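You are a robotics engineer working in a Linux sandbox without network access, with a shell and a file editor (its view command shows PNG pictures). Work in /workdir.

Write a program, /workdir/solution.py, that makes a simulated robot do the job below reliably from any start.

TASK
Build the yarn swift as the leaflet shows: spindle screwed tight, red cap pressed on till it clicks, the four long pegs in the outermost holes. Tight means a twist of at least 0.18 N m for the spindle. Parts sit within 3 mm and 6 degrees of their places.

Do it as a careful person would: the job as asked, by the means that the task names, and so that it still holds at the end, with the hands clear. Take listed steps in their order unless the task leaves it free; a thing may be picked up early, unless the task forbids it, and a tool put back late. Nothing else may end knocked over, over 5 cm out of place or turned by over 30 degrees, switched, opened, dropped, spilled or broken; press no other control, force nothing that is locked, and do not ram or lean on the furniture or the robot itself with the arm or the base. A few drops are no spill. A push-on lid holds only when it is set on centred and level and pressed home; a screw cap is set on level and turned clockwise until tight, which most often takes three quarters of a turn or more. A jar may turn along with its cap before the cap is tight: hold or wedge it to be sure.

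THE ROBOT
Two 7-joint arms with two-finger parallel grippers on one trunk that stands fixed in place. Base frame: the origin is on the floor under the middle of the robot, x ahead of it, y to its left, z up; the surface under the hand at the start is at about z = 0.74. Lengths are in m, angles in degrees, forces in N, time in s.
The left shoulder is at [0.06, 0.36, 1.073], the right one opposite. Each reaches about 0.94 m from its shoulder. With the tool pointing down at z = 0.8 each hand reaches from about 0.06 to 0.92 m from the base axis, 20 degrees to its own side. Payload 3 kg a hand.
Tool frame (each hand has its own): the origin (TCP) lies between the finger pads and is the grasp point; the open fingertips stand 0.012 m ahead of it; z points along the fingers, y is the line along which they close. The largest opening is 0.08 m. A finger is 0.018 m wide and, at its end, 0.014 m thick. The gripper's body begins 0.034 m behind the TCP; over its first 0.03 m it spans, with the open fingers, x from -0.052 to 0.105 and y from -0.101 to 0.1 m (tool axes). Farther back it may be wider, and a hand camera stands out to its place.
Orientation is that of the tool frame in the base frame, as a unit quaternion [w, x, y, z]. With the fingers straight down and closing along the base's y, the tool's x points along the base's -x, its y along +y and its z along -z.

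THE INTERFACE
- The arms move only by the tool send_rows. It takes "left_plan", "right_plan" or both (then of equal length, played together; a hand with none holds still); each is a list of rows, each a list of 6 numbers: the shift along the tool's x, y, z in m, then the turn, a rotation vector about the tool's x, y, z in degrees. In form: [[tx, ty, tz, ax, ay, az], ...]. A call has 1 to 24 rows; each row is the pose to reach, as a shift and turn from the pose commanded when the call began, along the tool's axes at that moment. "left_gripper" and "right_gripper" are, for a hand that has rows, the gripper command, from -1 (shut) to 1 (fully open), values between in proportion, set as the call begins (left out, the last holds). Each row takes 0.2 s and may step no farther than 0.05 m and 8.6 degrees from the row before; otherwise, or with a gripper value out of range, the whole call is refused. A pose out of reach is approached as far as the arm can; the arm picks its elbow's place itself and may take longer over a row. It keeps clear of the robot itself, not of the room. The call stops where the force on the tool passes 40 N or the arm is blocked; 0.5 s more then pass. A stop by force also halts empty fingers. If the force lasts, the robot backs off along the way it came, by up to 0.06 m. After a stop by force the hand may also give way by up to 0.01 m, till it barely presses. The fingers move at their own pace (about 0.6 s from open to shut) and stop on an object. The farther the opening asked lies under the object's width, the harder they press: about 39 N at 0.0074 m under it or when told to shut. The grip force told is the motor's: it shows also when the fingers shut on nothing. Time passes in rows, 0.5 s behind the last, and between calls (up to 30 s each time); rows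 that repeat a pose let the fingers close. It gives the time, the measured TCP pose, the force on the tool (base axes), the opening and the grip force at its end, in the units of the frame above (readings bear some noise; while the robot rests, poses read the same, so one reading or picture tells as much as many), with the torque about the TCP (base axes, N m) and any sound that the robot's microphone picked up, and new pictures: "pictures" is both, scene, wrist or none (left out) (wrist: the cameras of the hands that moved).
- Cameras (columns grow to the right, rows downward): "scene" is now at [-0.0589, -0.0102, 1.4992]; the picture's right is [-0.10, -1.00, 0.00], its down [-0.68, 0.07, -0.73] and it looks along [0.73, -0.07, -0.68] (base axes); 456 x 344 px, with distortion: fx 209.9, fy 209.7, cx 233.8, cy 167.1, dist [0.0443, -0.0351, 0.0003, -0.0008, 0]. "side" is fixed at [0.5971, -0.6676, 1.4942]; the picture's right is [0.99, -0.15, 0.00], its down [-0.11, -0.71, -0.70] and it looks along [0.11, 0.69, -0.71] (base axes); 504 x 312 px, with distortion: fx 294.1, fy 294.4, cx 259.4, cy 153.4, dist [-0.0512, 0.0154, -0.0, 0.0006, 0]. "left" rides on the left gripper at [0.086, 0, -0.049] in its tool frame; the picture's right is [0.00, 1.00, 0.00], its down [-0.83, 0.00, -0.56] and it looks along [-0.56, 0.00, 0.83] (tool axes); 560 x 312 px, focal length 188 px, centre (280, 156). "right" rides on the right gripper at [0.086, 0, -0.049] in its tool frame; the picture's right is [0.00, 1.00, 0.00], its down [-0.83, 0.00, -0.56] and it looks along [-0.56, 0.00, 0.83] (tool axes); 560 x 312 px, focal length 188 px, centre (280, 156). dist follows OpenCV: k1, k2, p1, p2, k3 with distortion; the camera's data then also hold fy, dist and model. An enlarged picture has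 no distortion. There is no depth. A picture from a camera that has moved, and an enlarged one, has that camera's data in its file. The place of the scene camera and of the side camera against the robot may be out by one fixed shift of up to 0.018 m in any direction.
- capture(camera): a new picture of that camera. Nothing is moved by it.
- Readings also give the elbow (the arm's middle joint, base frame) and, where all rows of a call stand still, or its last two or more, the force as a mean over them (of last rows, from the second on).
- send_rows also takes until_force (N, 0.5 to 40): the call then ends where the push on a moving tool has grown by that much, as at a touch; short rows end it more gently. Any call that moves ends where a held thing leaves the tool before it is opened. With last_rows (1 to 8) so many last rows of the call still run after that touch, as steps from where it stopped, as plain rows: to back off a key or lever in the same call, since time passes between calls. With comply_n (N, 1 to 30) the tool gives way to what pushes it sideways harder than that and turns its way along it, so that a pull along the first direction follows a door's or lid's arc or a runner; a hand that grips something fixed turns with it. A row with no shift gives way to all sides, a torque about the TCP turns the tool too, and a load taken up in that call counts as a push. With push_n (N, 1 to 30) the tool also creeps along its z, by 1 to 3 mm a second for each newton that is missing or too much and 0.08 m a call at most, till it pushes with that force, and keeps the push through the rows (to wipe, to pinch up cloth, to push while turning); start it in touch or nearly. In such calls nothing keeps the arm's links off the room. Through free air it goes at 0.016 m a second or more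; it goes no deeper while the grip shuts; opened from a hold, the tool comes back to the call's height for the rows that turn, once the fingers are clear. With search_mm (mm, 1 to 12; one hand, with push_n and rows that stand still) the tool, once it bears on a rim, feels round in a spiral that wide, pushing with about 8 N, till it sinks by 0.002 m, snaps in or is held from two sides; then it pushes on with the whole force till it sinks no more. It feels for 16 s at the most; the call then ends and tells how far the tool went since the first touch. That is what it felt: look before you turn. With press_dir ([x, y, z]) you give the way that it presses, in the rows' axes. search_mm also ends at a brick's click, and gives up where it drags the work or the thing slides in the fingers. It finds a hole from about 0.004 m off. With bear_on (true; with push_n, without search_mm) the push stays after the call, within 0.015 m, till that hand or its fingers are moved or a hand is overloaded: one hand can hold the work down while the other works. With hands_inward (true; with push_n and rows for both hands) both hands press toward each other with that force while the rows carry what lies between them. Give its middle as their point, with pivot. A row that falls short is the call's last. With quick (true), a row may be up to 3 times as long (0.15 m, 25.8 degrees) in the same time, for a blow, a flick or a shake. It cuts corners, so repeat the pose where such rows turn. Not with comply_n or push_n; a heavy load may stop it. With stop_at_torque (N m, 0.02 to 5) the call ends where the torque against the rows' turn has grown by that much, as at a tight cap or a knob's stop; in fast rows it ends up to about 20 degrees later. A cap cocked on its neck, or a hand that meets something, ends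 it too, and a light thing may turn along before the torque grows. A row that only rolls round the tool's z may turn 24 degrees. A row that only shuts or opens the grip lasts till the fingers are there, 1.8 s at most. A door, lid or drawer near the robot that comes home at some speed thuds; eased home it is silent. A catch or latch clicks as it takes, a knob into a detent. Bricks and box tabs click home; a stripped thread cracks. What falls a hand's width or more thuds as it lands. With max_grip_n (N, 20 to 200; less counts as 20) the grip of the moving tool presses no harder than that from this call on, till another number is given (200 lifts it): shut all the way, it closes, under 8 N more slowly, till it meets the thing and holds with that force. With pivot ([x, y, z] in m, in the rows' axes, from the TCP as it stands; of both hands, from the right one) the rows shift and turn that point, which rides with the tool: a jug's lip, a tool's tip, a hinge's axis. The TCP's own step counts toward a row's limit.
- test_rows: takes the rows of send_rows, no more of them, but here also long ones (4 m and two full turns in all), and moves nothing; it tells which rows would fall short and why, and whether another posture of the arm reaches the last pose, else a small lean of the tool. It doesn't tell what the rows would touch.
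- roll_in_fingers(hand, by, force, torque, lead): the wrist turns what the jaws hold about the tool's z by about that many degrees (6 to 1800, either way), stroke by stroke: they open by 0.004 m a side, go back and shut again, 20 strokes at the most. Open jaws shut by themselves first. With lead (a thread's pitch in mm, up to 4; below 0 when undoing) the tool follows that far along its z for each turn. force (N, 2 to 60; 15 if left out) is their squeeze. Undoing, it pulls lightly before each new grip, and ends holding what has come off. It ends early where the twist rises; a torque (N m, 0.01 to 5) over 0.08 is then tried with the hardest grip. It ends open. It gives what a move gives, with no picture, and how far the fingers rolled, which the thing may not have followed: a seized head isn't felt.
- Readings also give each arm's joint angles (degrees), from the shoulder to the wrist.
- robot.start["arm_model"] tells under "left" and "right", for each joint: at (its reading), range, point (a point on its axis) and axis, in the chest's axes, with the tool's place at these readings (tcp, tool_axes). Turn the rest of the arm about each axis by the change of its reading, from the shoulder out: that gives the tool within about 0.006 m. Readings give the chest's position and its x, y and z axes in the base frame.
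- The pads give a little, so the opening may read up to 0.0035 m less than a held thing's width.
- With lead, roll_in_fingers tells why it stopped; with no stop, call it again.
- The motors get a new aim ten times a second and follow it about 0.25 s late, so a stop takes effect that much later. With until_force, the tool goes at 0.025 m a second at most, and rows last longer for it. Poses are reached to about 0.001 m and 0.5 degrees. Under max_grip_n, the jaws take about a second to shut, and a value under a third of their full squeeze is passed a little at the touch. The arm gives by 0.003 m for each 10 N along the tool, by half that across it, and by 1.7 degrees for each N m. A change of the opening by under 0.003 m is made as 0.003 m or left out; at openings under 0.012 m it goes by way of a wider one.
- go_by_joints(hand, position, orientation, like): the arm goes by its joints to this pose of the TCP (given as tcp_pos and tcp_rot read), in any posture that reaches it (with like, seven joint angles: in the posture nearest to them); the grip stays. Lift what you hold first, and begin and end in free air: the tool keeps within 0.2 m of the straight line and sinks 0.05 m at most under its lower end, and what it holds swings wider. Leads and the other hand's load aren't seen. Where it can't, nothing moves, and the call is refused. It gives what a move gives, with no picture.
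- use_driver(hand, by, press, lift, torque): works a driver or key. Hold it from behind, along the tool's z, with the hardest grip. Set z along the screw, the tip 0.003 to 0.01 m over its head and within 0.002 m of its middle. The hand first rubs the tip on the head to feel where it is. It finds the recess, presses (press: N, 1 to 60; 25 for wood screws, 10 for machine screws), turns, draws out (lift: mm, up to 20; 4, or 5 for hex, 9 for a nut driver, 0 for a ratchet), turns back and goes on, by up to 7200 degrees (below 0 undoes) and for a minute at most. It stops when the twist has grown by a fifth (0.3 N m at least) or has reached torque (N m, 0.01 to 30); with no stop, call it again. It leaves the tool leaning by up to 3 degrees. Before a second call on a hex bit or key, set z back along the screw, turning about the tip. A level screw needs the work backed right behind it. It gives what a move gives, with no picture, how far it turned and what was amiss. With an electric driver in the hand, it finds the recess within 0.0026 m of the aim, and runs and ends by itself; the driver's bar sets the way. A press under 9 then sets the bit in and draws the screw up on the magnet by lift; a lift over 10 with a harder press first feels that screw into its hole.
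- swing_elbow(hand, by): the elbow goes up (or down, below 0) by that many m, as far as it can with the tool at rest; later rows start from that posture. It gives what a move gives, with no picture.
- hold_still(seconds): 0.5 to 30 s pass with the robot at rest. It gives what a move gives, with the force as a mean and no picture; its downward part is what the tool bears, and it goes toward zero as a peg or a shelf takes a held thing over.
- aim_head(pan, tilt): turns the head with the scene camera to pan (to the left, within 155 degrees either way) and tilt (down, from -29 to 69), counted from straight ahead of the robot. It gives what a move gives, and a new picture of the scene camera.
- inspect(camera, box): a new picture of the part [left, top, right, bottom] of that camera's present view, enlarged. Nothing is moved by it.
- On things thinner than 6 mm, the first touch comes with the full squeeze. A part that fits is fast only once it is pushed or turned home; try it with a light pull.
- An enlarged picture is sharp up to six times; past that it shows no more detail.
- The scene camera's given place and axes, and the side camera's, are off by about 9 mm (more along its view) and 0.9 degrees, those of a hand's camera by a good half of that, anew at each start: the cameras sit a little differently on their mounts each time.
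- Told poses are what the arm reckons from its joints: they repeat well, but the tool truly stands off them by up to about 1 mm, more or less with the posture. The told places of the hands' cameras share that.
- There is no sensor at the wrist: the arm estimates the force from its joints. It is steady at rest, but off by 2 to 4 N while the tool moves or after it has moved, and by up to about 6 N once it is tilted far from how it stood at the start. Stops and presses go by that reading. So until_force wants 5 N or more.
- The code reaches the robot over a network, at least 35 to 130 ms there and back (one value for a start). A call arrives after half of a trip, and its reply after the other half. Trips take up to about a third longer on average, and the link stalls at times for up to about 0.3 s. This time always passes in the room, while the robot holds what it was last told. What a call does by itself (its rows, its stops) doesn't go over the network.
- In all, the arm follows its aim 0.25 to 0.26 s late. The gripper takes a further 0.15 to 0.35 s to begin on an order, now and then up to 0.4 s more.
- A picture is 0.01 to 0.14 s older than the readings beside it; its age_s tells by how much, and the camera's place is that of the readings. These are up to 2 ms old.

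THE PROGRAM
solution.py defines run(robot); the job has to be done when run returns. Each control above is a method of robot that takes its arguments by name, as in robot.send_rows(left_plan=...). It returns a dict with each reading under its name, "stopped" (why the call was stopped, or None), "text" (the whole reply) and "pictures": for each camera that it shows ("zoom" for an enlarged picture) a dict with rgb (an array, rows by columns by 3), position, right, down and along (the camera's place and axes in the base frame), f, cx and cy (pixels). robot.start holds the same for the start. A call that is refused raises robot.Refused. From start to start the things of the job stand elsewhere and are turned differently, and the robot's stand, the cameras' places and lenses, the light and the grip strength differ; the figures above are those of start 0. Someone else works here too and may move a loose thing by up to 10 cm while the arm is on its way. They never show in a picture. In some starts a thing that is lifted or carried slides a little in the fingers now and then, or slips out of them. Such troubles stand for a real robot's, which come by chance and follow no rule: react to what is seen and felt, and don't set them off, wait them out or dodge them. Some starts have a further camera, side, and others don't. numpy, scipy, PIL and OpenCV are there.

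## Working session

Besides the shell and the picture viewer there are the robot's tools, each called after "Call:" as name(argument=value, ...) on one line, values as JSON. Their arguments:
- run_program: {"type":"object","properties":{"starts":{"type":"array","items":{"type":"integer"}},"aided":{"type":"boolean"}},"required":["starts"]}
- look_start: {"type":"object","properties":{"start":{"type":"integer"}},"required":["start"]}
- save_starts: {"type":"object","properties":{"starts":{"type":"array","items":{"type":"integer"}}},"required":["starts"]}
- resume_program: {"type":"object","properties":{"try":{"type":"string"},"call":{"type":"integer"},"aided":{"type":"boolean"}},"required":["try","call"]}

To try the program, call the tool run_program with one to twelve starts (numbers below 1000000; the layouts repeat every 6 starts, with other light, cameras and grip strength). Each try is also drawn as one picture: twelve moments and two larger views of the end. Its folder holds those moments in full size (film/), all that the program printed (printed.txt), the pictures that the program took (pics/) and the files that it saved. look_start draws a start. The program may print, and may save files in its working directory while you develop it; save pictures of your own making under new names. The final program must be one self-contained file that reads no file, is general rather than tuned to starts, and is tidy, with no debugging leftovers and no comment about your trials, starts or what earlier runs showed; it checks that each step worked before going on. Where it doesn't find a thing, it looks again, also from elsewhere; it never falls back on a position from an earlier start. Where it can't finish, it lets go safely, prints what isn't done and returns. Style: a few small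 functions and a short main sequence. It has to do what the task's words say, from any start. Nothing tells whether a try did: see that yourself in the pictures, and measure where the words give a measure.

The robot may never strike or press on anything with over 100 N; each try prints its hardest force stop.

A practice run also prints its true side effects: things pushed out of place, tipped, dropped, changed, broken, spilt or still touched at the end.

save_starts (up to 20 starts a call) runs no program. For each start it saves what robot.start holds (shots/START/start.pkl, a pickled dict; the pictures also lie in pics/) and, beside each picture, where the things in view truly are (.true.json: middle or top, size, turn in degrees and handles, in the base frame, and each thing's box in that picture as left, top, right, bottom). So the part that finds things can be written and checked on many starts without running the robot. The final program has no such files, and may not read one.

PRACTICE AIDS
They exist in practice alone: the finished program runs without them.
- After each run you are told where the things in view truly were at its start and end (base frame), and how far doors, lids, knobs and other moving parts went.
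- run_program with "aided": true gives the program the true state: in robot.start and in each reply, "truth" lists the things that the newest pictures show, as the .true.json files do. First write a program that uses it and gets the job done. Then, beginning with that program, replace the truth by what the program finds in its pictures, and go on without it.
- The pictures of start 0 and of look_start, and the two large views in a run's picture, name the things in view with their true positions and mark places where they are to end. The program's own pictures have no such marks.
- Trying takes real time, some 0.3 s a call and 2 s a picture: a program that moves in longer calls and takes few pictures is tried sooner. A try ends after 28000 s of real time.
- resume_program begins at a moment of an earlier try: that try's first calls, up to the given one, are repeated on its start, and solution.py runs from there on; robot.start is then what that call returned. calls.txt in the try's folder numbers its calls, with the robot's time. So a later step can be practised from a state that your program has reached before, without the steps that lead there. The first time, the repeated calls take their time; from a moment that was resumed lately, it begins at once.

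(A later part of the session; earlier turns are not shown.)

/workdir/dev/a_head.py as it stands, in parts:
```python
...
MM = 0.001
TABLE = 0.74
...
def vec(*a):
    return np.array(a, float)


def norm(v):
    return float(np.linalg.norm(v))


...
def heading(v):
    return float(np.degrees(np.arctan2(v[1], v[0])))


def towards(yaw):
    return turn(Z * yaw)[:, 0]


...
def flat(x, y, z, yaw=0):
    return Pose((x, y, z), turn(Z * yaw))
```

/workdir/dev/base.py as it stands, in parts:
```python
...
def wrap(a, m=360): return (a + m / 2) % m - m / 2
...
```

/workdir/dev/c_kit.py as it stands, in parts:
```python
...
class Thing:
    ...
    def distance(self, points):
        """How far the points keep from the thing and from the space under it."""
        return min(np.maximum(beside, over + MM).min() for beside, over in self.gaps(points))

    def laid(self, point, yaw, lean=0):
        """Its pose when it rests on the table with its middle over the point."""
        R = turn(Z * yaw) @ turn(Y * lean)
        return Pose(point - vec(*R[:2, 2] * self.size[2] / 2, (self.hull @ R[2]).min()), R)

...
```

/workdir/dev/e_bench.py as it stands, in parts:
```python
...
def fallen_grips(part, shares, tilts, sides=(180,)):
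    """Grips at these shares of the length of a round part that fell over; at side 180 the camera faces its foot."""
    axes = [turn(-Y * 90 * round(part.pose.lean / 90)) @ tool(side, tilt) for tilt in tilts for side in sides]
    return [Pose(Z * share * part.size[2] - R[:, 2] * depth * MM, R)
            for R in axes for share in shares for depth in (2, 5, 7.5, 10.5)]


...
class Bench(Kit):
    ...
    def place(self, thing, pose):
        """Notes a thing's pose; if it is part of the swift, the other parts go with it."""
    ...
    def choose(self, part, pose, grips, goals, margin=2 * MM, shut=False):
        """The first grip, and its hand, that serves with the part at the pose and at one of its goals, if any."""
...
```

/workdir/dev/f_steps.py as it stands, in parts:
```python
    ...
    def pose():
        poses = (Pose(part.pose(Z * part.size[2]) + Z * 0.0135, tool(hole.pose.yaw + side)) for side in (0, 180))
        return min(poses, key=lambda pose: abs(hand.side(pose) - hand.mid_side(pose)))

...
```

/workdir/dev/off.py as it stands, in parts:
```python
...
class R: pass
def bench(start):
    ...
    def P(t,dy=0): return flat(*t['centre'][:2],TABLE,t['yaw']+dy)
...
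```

View /workdir/pics/a.png

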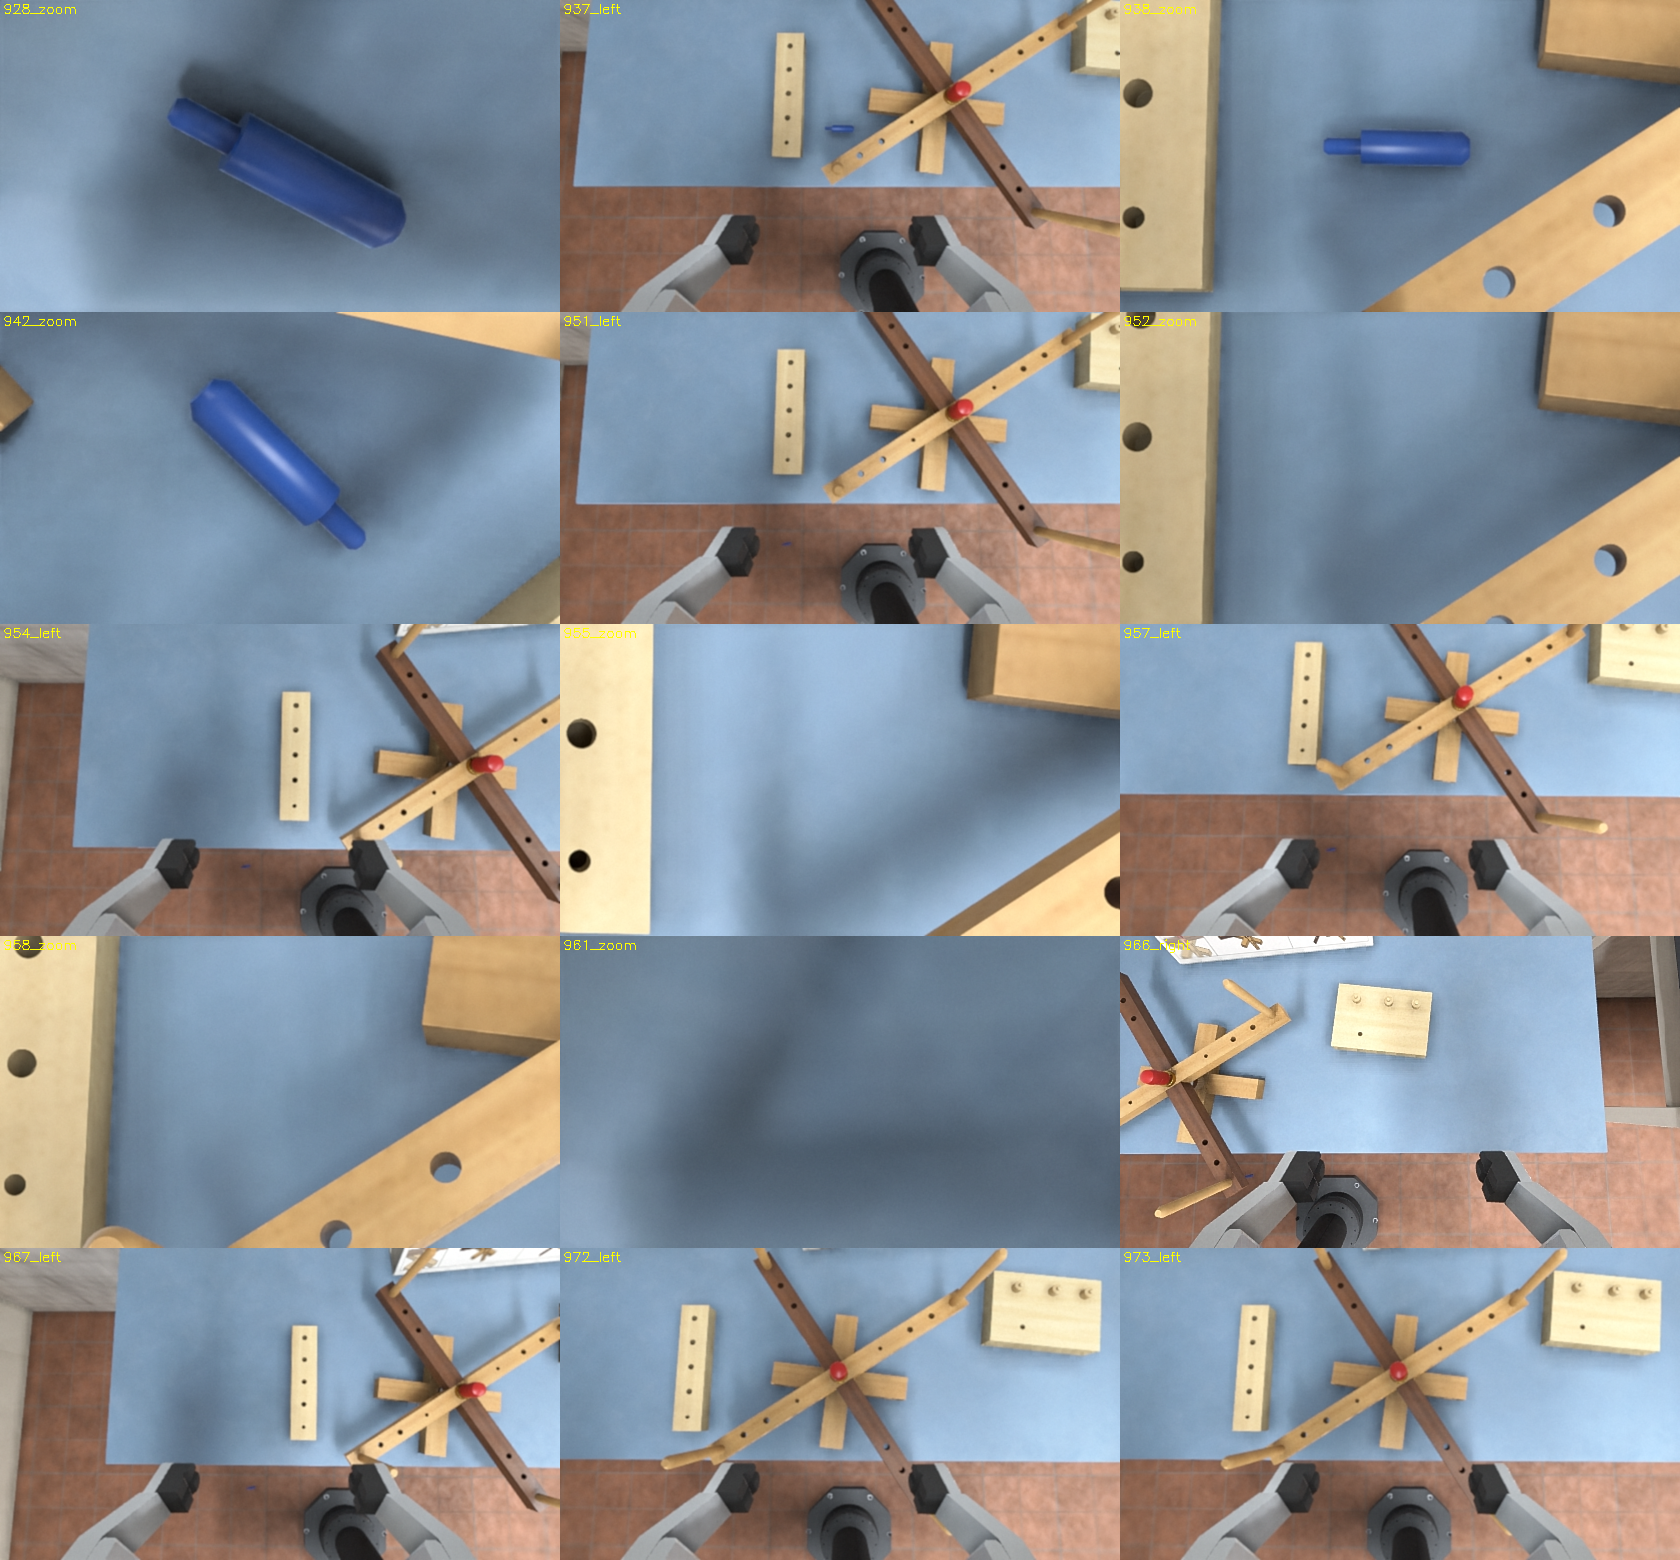

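```bash
cd /workdir && cat dev/off.py; echo ------; cat dev/dbg.py; echo ------; cat dev/m11.py; echo -----; cat dev/m12.py; echo ----; cat dev/ed.py; cat dev/s.sh; ls dev; ls runs/*/ck_*.pkl | tail -30
```

```text
import json,pickle,glob,sys
src=''.join(open('/workdir/dev/%s.py'%n).read() for n in 'a_head b_vision c_kit d_hand e_bench f_steps g_main dbg'.split())
exec(src)
np.set_printoptions(precision=4, suppress=True, linewidth=170)
class R: pass
def bench(start):
    r=R(); r.start=pickle.load(open('/workdir/shots/%d/start.pkl'%start,'rb'))
    b=Bench(r); T={}
    for f in sum([glob.glob('/workdir/shots/%d/pics/*.true.json'%k) for k in range(start%6,20,6)],[]):
        j=json.load(open(f)); j=j['things'] if isinstance(j,dict) else j
        for t in j: T[(t['name'],tuple(t['centre']))]=t
    def get(n): return [t for t in T.values() if t['name']==n]
    def P(t,dy=0): return flat(*t['centre'][:2],TABLE,t['yaw']+dy)
    for th,n in ((b.foot,'swift foot'),(b.cross,'cross foot'),(b.dark,'dark swift arm'),(b.pale,'pale swift arm'),(b.board,'parts board')):
        th.pose=P(get(n)[0])
    bl=get('yarn end peg')[0]; b.holder.pose=P(bl,90)*Pose((0.09,0,0))
    for t in b.things:
        if t.tray: t.pose=t.tray.pose*t.slot
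    b.edge=0.534
    return b
------


np.set_printoptions(precision=4, suppress=True, linewidth=170)
import os, pickle
DBG = dict(n=0, robot=None, t=0)
def draw(pic, outline, pose, scale=2, col=(0,255,0), im=None):
    if im is None: im=cv2.resize(np.ascontiguousarray(pic.rgb[:,:,::-1]).astype(np.uint8),None,fx=scale,fy=scale,interpolation=cv2.INTER_CUBIC)
    for u in pic.trace(outline,pose)[1]:
        cv2.circle(im,tuple(np.round(((u+.5)*scale-.5)*8).astype(int).tolist()),int(4*scale)+2,col,-1,cv2.LINE_AA,3)
    return im
def show(P): return '(%.4f %.4f %.4f yaw %.2f lean %.2f)'%(*P.p,P.yaw,P.lean)
TRUE={'dark arm':'dark swift arm','pale arm':'pale swift arm','red cap':'spindle cap'}
def true_of(name,p):
    name=name.replace('held ',''); name=TRUE.get(name,name)
    if name.startswith('skein'): name='skein peg'
    c=[t for t in DBG.get('truth',[]) if t['name']==name]
    if not c: return ''
    t=min(c,key=lambda t:norm(vec(*t['centre'])-p))
    return 'true %s bot %.3f yaw %s tilt %s'%(t['centre'][:2],t['foot_top_z'][0],t['yaw'],t['tilt'])
def log_fit(pic, outline, pose, q, name, *more, prior=None):
    DBG['n']+=1
    print('  fit %d %s q=%.2f %s %s'%(DBG['n'],name,q,show(pose),true_of(name,pose.p)),*more)
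    im=draw(pic,outline,pose,1); cv2.putText(im,"%s %.2f"%(name,q),(63,13),0,0.45,(0,255,255),1)
    cv2.imwrite('fit%03d.jpg'%DBG['n'],im)
    if q<0.7 or more or DBG.get('keep'): keep(pic,'fit%03d'%DBG['n'],prior or pose)
def keep(pic,name,pose):
    P=lambda p:(p.p,p.R)
    pickle.dump(dict(png=cv2.imencode('.png',pic.rgb.astype(np.uint8))[1],f=pic.f,c=pic.centre+.5,tcp=P(pic.tcp),mount=P(pic.tcp.inverse()*pic.camera),screens=[(P(a),b,c) for a,b,c in pic.screens],pose=P(pose),truth=DBG.get('truth')),open(name+'.pkl','wb'))
def unkeep(f):
    d=pickle.load(open(f,'rb'))
    return Picture(dict(rgb=cv2.imdecode(d['png'],1),f=d['f'],cx=d['c'][0],cy=d['c'][1]),Pose(*d['tcp']),Pose(*d['mount']),[(Pose(*a),b,c) for a,b,c in d['screens']]),Pose(*d['pose']),d['truth']
_call=Hand.call
STD=('time','left_','right_','chest','head pan','stops so far')
def _logged(self,control,**a):
    r=_call(self,control,**a)
    if 'truth' in r and r.get('pictures'):
        T=r['truth']; DBG['truth']=T['things'] if isinstance(T,dict) else T
    DBG['calls']=DBG.get('calls',0)+1
    if control not in ('inspect','capture','test_rows'):
        open('joints.txt','a').write('%d %s %s %s %.0f\n'%(DBG['calls'],self.name[0],self.reading[self.name+'_joint angles'],self.pose.p,self.side(self.pose)))
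        extra=[l for l in r['text'].split('\n') if not l.startswith(STD) and 'joints allow' not in l]
        opts={k:v for k,v in a.items() if not k.endswith('_plan') and not k.endswith('_gripper')}
        extra=[l.replace('the force on the tool changed by as much as was asked','touch').split('; the commanded')[0] for l in extra]; opts.pop('press_dir',0)
        key=str(extra)[:30]; same=key==DBG.get('last') and 'reach' in key; DBG['last']=key if extra else DBG.get('last')
        if (extra and not same) or DBG.get('v'): st(self,'%s %s'%(opts,extra))
    return r
Hand.call=_logged
def st(h,tag=''):
    print('   #%d t=%.0f %s p=%s F=%s T=%s op=%.4f %s'%(DBG['calls'],h.reading['time'],h.name[0],h.pose.p,h.force,h.reading[h.name+'_ft_torque'],h.opening,tag))
import base64
def checkpoint(b,tag):
    P=lambda p: None if p is None else (p.p,p.R)
    S=dict(calls=DBG['calls'],edge=b.edge,surveys=b.surveys,sounds=b.sounds,
        things=[(P(t.pose),t.tray is not None,t.built) for t in b.things],more=[(P(t.seat),t.astray) for t in b.things],
        origins=[P(h.origin) for h in b.hands],
        hands=[(P(h.mount),P(h.grasp),b.things.index(h.load) if h.load else None) for h in b.hands])
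    pickle.dump(S,open('ck_%s.pkl'%tag,'wb')); print('CHECKPOINT',tag,DBG['calls'])
def restore(b):
    S=pickle.loads(base64.b64decode(CK)); P=lambda p: None if p is None else Pose(*p)
    DBG['calls']=S['calls']; b.edge,b.surveys=S['edge'],S['surveys']; b.sounds+=S.get('sounds',[])
    for t,(p,tray,built) in zip(b.things,S['things']):
        t.pose,t.built=P(p),built
        if not tray: t.tray=None
    for t,(p,a) in zip(b.things,S.get('more',[])): t.seat,t.astray=P(p),a
    for h,(m,g,l) in zip(b.hands,S['hands']):
        h.mount,h.grasp,h.load=P(m),P(g),None if l is None else b.things[l]; h.calibrated=True
    for h,o in zip(b.hands,S.get('origins',[])): h.origin=P(o)
------
TAGS='p1 p2 foot cross spindle tight spacer bearing dark pale washer cap pegs blue cap2 finish'.split()
def run(robot):
    DBG['keep']=1
    b=Bench(robot); restore(b)
    if TAG=='cap':
        b.place(b.dark, flat(0.688,-0.018,0.791,90))
        p=b.pegs[0]; p.pose=p.seat=flat(0.688,0.192,0.793,130); p.astray=True
    b.surveys=1
    recover(b,False)
    for tag,step in list(zip(TAGS,plan(b)))[12:]:
        if not attempt(b,*step,tries=5):
            print('FAILED',tag); break
        checkpoint(b,tag)
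    else: print('ALL DONE')
    print(' '*2100+'.')
-----
TAGS='p1 p2 foot cross spindle tight spacer bearing dark pale washer cap pegs blue cap2 finish'.split()
_ph=push_home
OFF=[(0,2.8,0),(0,0,0),(0,-2.8,3),(0,0,0),(0,2.5,-3),(0,0,0),(0,0,0),(0,-2.5,2)]
def push_home(hand,helper):
    if OFF:
        o=vec(*OFF.pop(0))*MM; print('OFFSET',o/MM)
        hand.grasp=hand.pose.inverse()*hand.load.pose.moved(o); hand.load.pose=hand.pose*hand.grasp
    _ph(hand,helper)
def run(robot):
    DBG['keep']=1
    b=Bench(robot); restore(b)
    for tag,step in list(zip(TAGS,plan(b)))[12:]:
        if not attempt(b,*step,tries=6):
            print('FAILED',tag); break
        checkpoint(b,tag)
    else: print('ALL DONE')
    print(' '*2100+'.')
----
def sub(f,a,b,n=1):
    f='/workdir/dev/'+{'a':'a_head','b':'b_vision','c':'c_kit','d':'d_hand','e':'e_bench','f':'f_steps','g':'g_main'}.get(f,f)+'.py'
    s=open(f).read(); assert s.count(a)==n,(f,a,s.count(a)); open(f,'w').write(s.replace(a,b))
#!/bin/bash
# s.sh RUN : one line of events per start
for d in /workdir/runs/$1_*; do echo "== $(basename $d): $(grep -vE '^ +(fit|#|stroke|push|eased|feet|calib|cap [0-9])|^[ .]*$' $d/printed.txt | awk '/^CHECKPOINT/{last=$2"@"$3; next}{printf "[%s] %s; ",last,$0}' | cut -c1-${W:-700})"; done
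a_head.py
b_vision.py
base.py
c_kit.py
d_hand.py
dbg.py
e_bench.py
ed.py
f_steps.py
fin.sh
fing.pkl
g_main.py
kin.py
m1.py
m10.py
m11.py
m12.py
m2.py
m3.py
m4.py
m5.py
m6.py
m7.py
m8.py
m9.py
mk.sh
mont.py
mounts.pkl
off.py
p.sh
q.sh
s.sh
show2.py
showlog.py
stats.py
t_a.py
t_b.py
t_cal.py
t_cal2.py
t_cal3.py
t_cap.py
t_col.py
t_dim.py
t_fing.py
t_fing2.py
t_fit.py
t_flip.py
t_flip2.py
t_flip3.py
t_held.py
t_id.py
t_ik.py
t_ik2.py
t_moved.py
t_moved2.py
t_peg.py
t_reach.py
t_sp.py
t_surv.py
t_sw.py
vis.py
runs/076_start55/ck_spindle.pkl
runs/076_start55/ck_tight.pkl
runs/076_start55/ck_trouble537.pkl
runs/076_start55/ck_trouble753.pkl
runs/076_start55/ck_trouble817.pkl
runs/076_start55/ck_trouble845.pkl
runs/076_start55/ck_trouble864.pkl
runs/076_start55/ck_trouble881.pkl
runs/076_start55/ck_trouble901.pkl
runs/076_start55/ck_trouble922.pkl
runs/076_start55/ck_washer.pkl
runs/077_start55/ck_blue.pkl
runs/077_start55/ck_cap2.pkl
runs/077_start55/ck_finish.pkl
runs/077_start55/ck_pegs.pkl
runs/077_start55/ck_trouble726.pkl
runs/077_start55/ck_trouble754.pkl
runs/077_start55/ck_trouble819.pkl
runs/078_start55/ck_trouble621.pkl
runs/078_start55/ck_trouble828.pkl
runs/078_start55/ck_trouble942.pkl
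runs/078_start55/ck_trouble977.pkl
runs/079_start55/ck_blue.pkl
runs/079_start55/ck_cap2.pkl
runs/079_start55/ck_finish.pkl
runs/079_start55/ck_pegs.pkl
runs/079_start55/ck_trouble1054.pkl
runs/079_start55/ck_trouble513.pkl
runs/079_start55/ck_trouble638.pkl
runs/079_start55/ck_trouble814.pkl
```

```bash
cd /workdir && cat dev/b_vision.py
```

```text
# ---------------------------------------------------------------- outlines
# An outline is a function of the eye's place. It gives points on the edges
# that can be seen from there, each with its edge's direction, in mm.

def line(a, b, spacing=3):
    a, b = vec(*a), vec(*b)
    n = max(3, round(norm(b - a) / spacing))
    points = a + (np.arange(n)[:, None] + 0.5) / n * (b - a)
    return np.c_[points, np.tile((b - a) / norm(b - a), (n, 1))]


def circle(r, z, x=0, facing=None):
    a = np.linspace(0, 2 * np.pi, round(18 + 2 * r), endpoint=False)
    c, s = np.cos(a), np.sin(a)
    edge = np.c_[x + r * c, r * s, z + 0 * a, -s, c, 0 * a]
    return edge if facing is None else edge[c * facing[0] + s * facing[1] > r]


def flanks(r, z0, z1, eye):
    """The two lines along which an upright cylinder meets its background."""
    d = norm(eye[:2])
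    if d < 2 * r:
        return np.zeros((0, 6))
    ends = [r * towards(heading(eye) + s * np.degrees(np.arccos(r / d))) for s in (1, -1)]
    return np.vstack([line(e + z0 * Z, e + z1 * Z, 1.5) for e in ends])


def hidden(points, eye, low, high):
    """Which points lie behind a box."""
    ray = points - eye + 1e-12
    a, b = (low - eye) / ray, (high - eye) / ray
    enter, leave = np.minimum(a, b).max(-1), np.maximum(a, b).min(-1)
    return (enter < leave) & (enter < 1) & (leave > 0)


def bar(length, width, height, holes=(), notch=0):
    """A bar along x that stands on z = 0; notch is 1 if its lap is cut from above, -1 from below."""
    l, w, n = length / 2, width / 2, width / 2 + 0.3

    def outline(eye):
        edges = [circle(r, height / 2 if notch > 0 and x == 0 else height, x) for x, r in holes]
        for s in (1, -1):
            edges.append(line((s * l, -w, height), (s * l, w, height), 2))
            if s * eye[0] > l:
                edges.append(line((s * l, -w, 0), (s * l, w, 0)))
            if notch > 0:
                edges.append(line((s * n, -w, height), (s * n, w, height), 2))
            for z, cut in [(height, notch > 0)] + [(0, notch < 0)] * int(s * eye[1] > w):
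                edges += [line((t * n * cut, s * w, z), (t * l, s * w, z)) for t in (1, -1)]
                if cut:
                    edges.append(line((-n, s * w, height / 2), (n, s * w, height / 2)))
        edges = np.vstack(edges)
        corners = np.sort(vec((n + 0.3, 0.3 - w, 0.3), (l - 0.3, w - 0.3, height - 0.3)) * (np.sign(eye[0]), 1, 1), 0)
        return edges[~hidden(edges[:, :3], eye, *corners)]
    return outline


def ring(r, height, bore=4.22):
    def outline(eye):
        near, far = (height, 0) if eye[2] > height / 2 else (0, height)
        return np.vstack([circle(r, near), circle(bore, near), circle(r, far, facing=eye), flanks(r, 0, height, eye)])
    return outline


def turned(*profile):
    """A solid of revolution about z, given by (radius, height) from the bottom up."""
    r, z = np.array([(0, profile[0][1]), *profile, (0, profile[-1][1])], float).T
    slopes = np.arctan2(-np.diff(r), np.diff(z))

    def outline(eye):
        edges, away = [], max(norm(eye[:2]), 1e-6)
        for i in range(1, len(slopes)):
            rim = circle(r[i], z[i])
            outward = rim[:, :2] @ eye[:2] / r[i] - r[i]
            a, b = (np.cos(s) * outward + np.sin(s) * (eye[2] - z[i]) > 0 for s in slopes[i - 1:i + 1])
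            edges.append(rim[(a != b) | (a & (abs(slopes[i] - slopes[i - 1]) > 0.9))])
            cosine = (r[i] - np.tan(slopes[i]) * (eye[2] - z[i])) / away
            for s in (1, -1) if abs(cosine) < 1 else ():
                out = towards(heading(eye) + s * np.degrees(np.arccos(cosine)))
                edges.append(line(out * r[i] + Z * z[i], out * r[i + 1] + Z * z[i + 1], 2))
        edges = np.vstack(edges)
        rays = edges[:, None, :3] + np.arange(1, 50)[:, None] / 50 * (eye - edges[:, None, :3]) * 100 / norm(eye)
        inside = np.hypot(rays[..., 0], rays[..., 1]) < np.interp(rays[..., 2], z, r) - 0.2
        return edges[~inside.any(1)]
    return outline


def with_shaft(outline, z0, z1):
    """An outline with the spindle's shaft standing out of it."""
    return lambda eye: np.vstack([outline(eye), flanks(4, z0, z1 - 2.5, eye), circle(4, z1 - 1.5), circle(2.6, z1)])


def collar(eye):
    top = circle(14.55, 34)
    top = top[~hidden(top[:, :3], eye, vec(-3.7, -3.7, 34.1), vec(3.7, 3.7, 79))]
    return np.vstack([top, circle(14.8, 18, facing=eye)])


def spindle_outline(eye):
    if eye[2] > norm(eye) / 2:
        return with_shaft(collar, 34, 79.5)(eye)
    return turned((3, 0), (3.8, 1), (3.8, 18), (14.7, 18), (14.7, 34), (4, 34), (4, 78), (2.7, 79.5))(eye)


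def fingers(opening):
    """The sharp edges of both fingertips, in the tool's frame."""
    ends = [((7.85, 12.5, 10.5), (7.85, 1, 10.5)), ((8.72, 9.46, 8), (8.85, 9.42, -5)),
            ((8.8, 14.35, 8), (8.8, 14.43, -5)), ((-8.97, 7.5, -5.36), (-8.97, 1, -5.28)),
            ((8, 8.05, -5.85), (-8, 8.03, -5.81)), ((9, 16.43, -7), (10, 22.9, -18.3)),
            ((-9, 8.2, -6.1), (-9.15, 9.65, -8.95))]
    one = np.vstack([line(a, b, 0.7) for a, b in ends]) + vec(0, opening / 2 / MM, 0, 0, 0, 0)
    return lambda eye: np.vstack([one, one * vec(1, -1, 1, 1, -1, 1)])


# ---------------------------------------------------------------- pictures

class Picture:
    """A hand camera's picture, with the boxes (pose, low and high corner) that hide things in it."""

    def __init__(self, data, tcp, mount, screens=()):
        self.rgb = data["rgb"].astype(np.float32)
        self.f, self.centre = data["f"], vec(data["cx"], data["cy"]) - 0.5
        self.tcp, self.screens = tcp, list(screens)
        self.camera = tcp * mount
        self.blurred = {}

    def pixels(self, points):
        d = (points - self.camera.p) @ self.camera.R
        return d[..., :2] / np.maximum(d[..., 2:], MM) * self.f + self.centre

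    def sample(self, pixels, blur=0.7):
        blur = round(blur, 1)
        if blur not in self.blurred:
            self.blurred[blur] = cv2.GaussianBlur(self.rgb, (0, 0), blur)
        pixels = pixels.astype(np.float32)
        return cv2.remap(self.blurred[blur], pixels[..., 0], pixels[..., 1], cv2.INTER_LINEAR,
                         borderMode=cv2.BORDER_REPLICATE)

    def shows(self, points):
        u = self.pixels(points)
        seen = np.all((u > 3) & (u < np.array(self.rgb.shape[1::-1]) - 4), axis=-1)
        for pose, low, high in self.screens:
            seen &= ~hidden(pose.inverse()(points), pose.inverse()(self.camera.p), low, high)
        return seen

    def trace(self, outline, pose):
        """The outline's points in view (in the part's frame), their pixels and their normals."""
        edges = outline(pose.inverse()(self.camera.p) / MM)
        edges = edges[self.shows(pose(edges[:, :3] * MM))]
        points = edges[:, :3] * MM
        u = self.pixels(pose(points))
        t = self.pixels(pose(points + edges[:, 3:] * 0.1 * MM)) - u
        t /= np.linalg.norm(t, axis=1, keepdims=True) + 1e-12
        return points, u, np.c_[t[:, 1], -t[:, 0]]

    def edges(self, u, n, reach):
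        """For each pixel, the likeliest edge along its normal, and whether there is one."""
        k = np.arange(-reach - 1.5, reach + 1.6, 0.5)
        across = u[:, None] + n[:, None] * k[:, None]
        along = np.c_[n[:, 1], -n[:, 0]][:, None]
        profile = sum(self.sample(across + along * o) for o in (-1, 0, 1)) / 3
        g, k = np.linalg.norm(profile[:, 4:] - profile[:, :-4], axis=2), k[3:-3]
        peaks = (g[:, 1:-1] >= g[:, 2:]) & (g[:, 1:-1] >= g[:, :-2]) & (g[:, 1:-1] > 7)
        j = np.argmax(peaks * np.sqrt(g[:, 1:-1]) * np.exp(-0.5 * (k / reach) ** 2), axis=1)
        a, b, c = (g[np.arange(len(u)), j + i] for i in range(3))
        offset = k[j] + 0.25 * (a - c) / np.minimum(a - 2 * b + c, -1e-6)
        return u + n * offset[:, None], peaks.any(1)

    def per_mm(self, point):
        return self.f * MM / max((point - self.camera.p) @ self.camera.R[:, 2], 0.03)


def grid(half, step):
    n = int(np.ceil(half / step))
    return np.arange(-n, n + 1) * step


def scan(picture, outline, pose, half, swing=0, axes=(X, Y), pivot=None, count=1):
    """The poses, within half (mm) and swing (degrees) in the axes' plane, whose outlines lie on most edges."""
    points = pose(picture.trace(outline, pose)[0])
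    if len(points) < 12:
        return [pose]
    pivot, scale = points.mean(0) if pivot is None else pivot, picture.per_mm(points.mean(0))
    step = max(0.5, half / 14, 1 / scale)
    span, arc = max(1.0, step * scale), np.degrees(step * MM / np.linalg.norm(points - pivot, axis=1).mean())
    shifts = np.dstack(np.meshgrid(grid(half, step), grid(half, step))) @ np.array(axes) * MM
    poses = [pose.swung(np.cross(*axes) * angle, pivot) for angle in grid(swing, arc)]
    scores = np.zeros((len(poses), *shifts.shape[:2]))
    for score, swung in zip(scores, poses):
        points, _, n = picture.trace(outline, swung)
        if len(points) >= 12:
            u = picture.pixels(swung(points) + shifts.reshape(-1, 1, 3))
            g = picture.sample(u + n * span, span * 0.6) - picture.sample(u - n * span, span * 0.6)
            g = np.linalg.norm(g, axis=2)
            weights = (n @ np.linalg.inv(n.T @ n + len(n) / 20 * np.eye(2)) * n).sum(1)
            score.flat = (g / (g + 25)) @ weights
    peaks = sorted(zip(*np.nonzero(scores == maximum_filter(scores, 3))), key=lambda peak: -scores[peak])
    found = [poses[k].moved(shifts[i, j]) for k, i, j in peaks[:count]]
    if half > 15:
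        return [scan(picture, outline, p, 2 * step, min(swing, 2 * arc), axes, pivot)[0] for p in found]
    return found


def match(picture, outline, pose, reach):
    """The outline's points in view, the edges found near them, their normals, and whether each was found."""
    points, u, n = picture.trace(outline, pose)
    found, ok = picture.edges(u, n, reach) if len(points) else (u, np.zeros(0, bool))
    return points, found, n, ok


def fit(picture, outline, pose, spread, prior=None):
    """Lays the outline on the picture's edges; spread is how far (mm, degrees) the pose may be from the prior.
    Gives the pose and the share of the outline that lies on edges, in the direction where it is least."""
    prior, scale = prior or pose, picture.per_mm(pose.p)
    x = np.r_[(pose.p - prior.p) / MM, rotvec(pose.R @ prior.R.T)]

    def misfit(x):
        return ((picture.pixels(prior.moved(x[:3] * MM, x[3:])(points)) - found) * n).sum(1)

    def errors(x):
        e = misfit(x)[ok]
        return np.r_[np.sign(e) * np.sqrt(np.log1p((e * 4 / least) ** 2)), 2 * x / spread]

    for mm, least in ((1.2, 3), (0.6, 2), (0.3, 1.5), (0.3, 1.5)):
        points, found, n, ok = match(picture, outline, prior.moved(x[:3] * MM, x[3:]), max(least, mm * scale))
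        x = least_squares(errors, x, method="lm", max_nfev=120).x
    hits = n[ok & (abs(misfit(x)) < max(1, 0.3 * scale))]
    DBG['old'] = len(hits) / max(30, len(n))  # DEBUG
    share = eigh(hits.T @ hits, n.T @ n + np.eye(2), eigvals_only=True)[0]
    return prior.moved(x[:3] * MM, x[3:]), share * min(1, len(n) / 30)


def best_fit(picture, outline, guesses, spread, prior=None):
    return max((fit(picture, outline, guess, vec(*spread), prior) for guess in guesses), key=lambda found: found[1])


# ---------------------------------------------------------------- the table from above

CELL = 3 * MM
CELLS = np.stack(np.meshgrid(np.arange(0.42, 1.04, CELL), np.arange(-0.75, 0.75, CELL), indexing="ij"), -1)
# Each colour's log(red / green), log(green / blue) and log brightness, less those of the table.
COLOURS = [("table", (0, 0, 0)), ("table", (0.03, 0.03, -0.5)), ("white", (0.14, 0.07, 0.3)),
           ("pale", (0.24, 0.29, 0.15)), ("pale", (0.32, 0.42, 0.1)), ("dark", (0.45, 0.28, -0.47)),
           ("brass", (0.39, 0.77, -0.41)), ("red", (1.2, 0.13, -0.6)), ("blue", (-0.25, -0.48, -0.4))]


def top_view(pictures, z, colours):
    """For each cell at height z, the share of the pictures that show one of the colours there."""
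    points = np.dstack([CELLS, np.full(CELLS.shape[:2], z)])
    votes, views = np.zeros((2,) + CELLS.shape[:2], np.float32)
    wanted = np.array([name in colours for name, _ in COLOURS])
    for picture in pictures:
        seen = picture.shows(points)
        r, g, b = np.log(picture.sample(picture.pixels(points), 0.5) + 5).transpose(2, 0, 1)
        tint = np.dstack([r - g, g - b, (r + g + b) / 3])
        tint -= np.median(tint[seen & (CELLS[..., 0] > 0.56)], axis=0)
        gaps = [(((tint - c) * vec(1, 1, 0.4)) ** 2).sum(2) for _, c in COLOURS]
        votes += seen & wanted[np.argmin(gaps, axis=0)]
        views += seen
    return votes / np.maximum(views, 1)


def likeness(pictures, points, colour):
    """How strongly the colour shows at the best of these points."""
    rgb = np.vstack([p.sample(p.pixels(points)[None], 0.5)[0][p.shows(points)] for p in pictures])
    return (-np.diff(np.log(rgb + 5)) @ dict(COLOURS)[colour][:2]).max(initial=0)


def stencil(length, width, yaw, is_round):
    """A kernel that gives 1 on a patch of this shape with another colour all round it."""
    k = grid(length / 2 + 0.025, CELL)
    u, v = np.abs(np.tensordot(turn(-Z * yaw)[:2, :2], np.meshgrid(k, k, indexing="ij"), 1))
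    out = np.hypot(u, v) - width / 2 if is_round else np.maximum(u - length / 2, v - width / 2)
    inside, band = out < 0, (out > 3 * MM) & (out < 12 * MM)
    return (inside / inside.sum() - band / band.sum()).astype(np.float32)


def patches(view, length, width, is_round, count=4):
    """The likeliest patches of a shape in a top view, as (score, x, y, yaw)."""
    yaws = [0] if is_round else np.arange(0, 180, np.clip(0.8 / length, 2, 10))
    scores = np.array([cv2.filter2D(view, -1, stencil(length, width, a, is_round)) for a in yaws])
    best, found = scores.max(0), []
    for _ in range(count):
        i, j = np.unravel_index(best.argmax(), best.shape)
        yaw = yaws[scores[:, i, j].argmax()]
        found.append((float(best[i, j]), *CELLS[i, j], yaw))
        near = np.abs((CELLS - CELLS[i, j]) @ turn(Z * yaw)[:2, :2])
        best[(near[..., 0] < length * 0.7) & (near[..., 1] < width)] = -1
    return found
```

```bash
cd /workdir && nproc && cat > dev/t_lie.py <<'EOF'
exec(open('/workdir/dev/off.py').read())
import copy, time
from multiprocessing import Pool
def built(hub=(0.68,-0.02), fy=-96, rot=90, npegs=4, holder=(0.77,0.3,0)):
    b=bench(0)
    b.holder.pose=flat(holder[0],holder[1],TABLE,holder[2])
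    for t in b.things:
        if t.tray: t.pose=t.tray.pose*t.slot
    for t,z,y in ((b.foot,0,fy),(b.cross,0,fy+90),(b.spindle,2,0),(b.spacer,36,0),(b.bearing,46,0),(b.dark,51,rot+90),(b.pale,51,rot),(b.washer,67,0),(b.cap,73,0)):
        t.pose=flat(*hub,TABLE+z*MM,y); t.built=True; t.tray=None
    for p,a in zip(b.pegs[:npegs],(270,180,0,90)):
        p.pose=flat(*(vec(*hub,0)+towards(rot+a)*0.21)[:2],TABLE+0.053); p.built=True; p.tray=None
    return b
def rich(part):
    return fallen_grips(part,(0.6,0.75,0.9,0.4),(0,20,40,55),(180,0))
def skew(part):
    return fallen_grips(part,(0.6,0.8),(0,20,40,55),(180,0,160,200,20,-20))
def one(seed):
    rng=np.random.default_rng(seed)
    blue=seed%2==0
    hub=(0.68,rng.choice([-0.02,-0.02,0.02,0.044]))
    b=built(hub,rng.uniform(-104,-88),90,4 if blue else rng.integers(0,4),(rng.uniform(0.69,0.82),rng.uniform(0.29,0.33),rng.uniform(-12,32)))
    part=b.blue if blue else b.pegs[3]; part.tray=None
    a=(b.holder.pose*part.slot).p; c=vec(*hub,0)+Y*(0.075 if blue else 0.21)
    while True:
        p=a+(c-a)*rng.uniform(0,1)+rng.normal(0,0.035,3); p[2]=TABLE
        part.pose=part.laid(p,rng.uniform(0,360),90)
        if p[0]>0.55 and all(t.distance(part.pose(part.hull))>0 for t in (b.holder,b.foot,b.cross)): break
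    res=[]
    for G in (loose_grips,rich,skew):
        g=G(part); ok=None
        for ang in (0,15,-15,30,-30,45,-45,22,-22,37,-37,-60,60):
            b.place(b.pale,flat(*b.pale.pose.p,90+ang))
            if b.choose(part,part.pose,g,())[0]: ok=ang; break
        res.append(ok)
    d=min(t.distance(part.pose(part.hull)) for t in (b.holder,b.foot,b.cross))
    return blue,norm((p-vec(*hub,0))[:2]),d,res,wrap(heading(part.pose.R[:,2])-heading(p-vec(*hub,0)),180)
if __name__=='__main__':
    t=time.time()
    with Pool() as P: R=P.map(one,range(240))
    for blue in (True,False):
        r=[x for x in R if x[0]==blue]
        print('blue' if blue else 'long',len(r),[(sum(x[3][k]==0 for x in r),sum(x[3][k] is not None for x in r)) for k in range(3)])
        print([('%.0f'%(x[1]/MM),'%.0f'%(x[2]/MM),'%.0f'%x[4]) for x in sorted(r,key=lambda x:x[1]) if x[3][2] is None])
    print(time.time()-t)
EOF
OMP_NUM_THREADS=1 timeout 550 python dev/t_lie.py
```

```text
2
blue 120 [(21, 92), (25, 98), (30, 96)]
[('67', '1', '81'), ('68', '6', '19'), ('84', '4', '-14'), ('90', '12', '-75'), ('97', '22', '-78'), ('98', '8', '-75'), ('109', '17', '50'), ('112', '1', '31'), ('112', '2', '-73'), ('116', '8', '90'), ('119', '33', '-66'), ('121', '10', '-6'), ('125', '14', '15'), ('126', '1', '85'), ('139', '6', '-56'), ('139', '7', '74'), ('143', '12', '81'), ('143', '10', '-35'), ('146', '13', '78'), ('153', '10', '-56'), ('190', '1', '-40'), ('234', '16', '-57'), ('269', '11', '-42'), ('278', '0', '-77')]
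long 120 [(34, 80), (37, 87), (47, 95)]
[('168', '8', '42'), ('209', '1', '67'), ('211', '16', '-66'), ('217', '6', '76'), ('219', '4', '-83'), ('223', '47', '-56'), ('226', '14', '-76'), ('233', '15', '-53'), ('236', '16', '-54'), ('239', '5', '84'), ('240', '53', '-87'), ('249', '10', '-87'), ('252', '6', '-67'), ('254', '15', '-85'), ('260', '18', '-60'), ('263', '2', '-37'), ('265', '4', '-42'), ('289', '3', '-87'), ('294', '11', '-33'), ('326', '2', '60'), ('332', '2', '-60'), ('337', '10', '-57'), ('344', '8', '-33'), ('359', '4', '58'), ('392', '14', '-52')]
36.11441135406494
```

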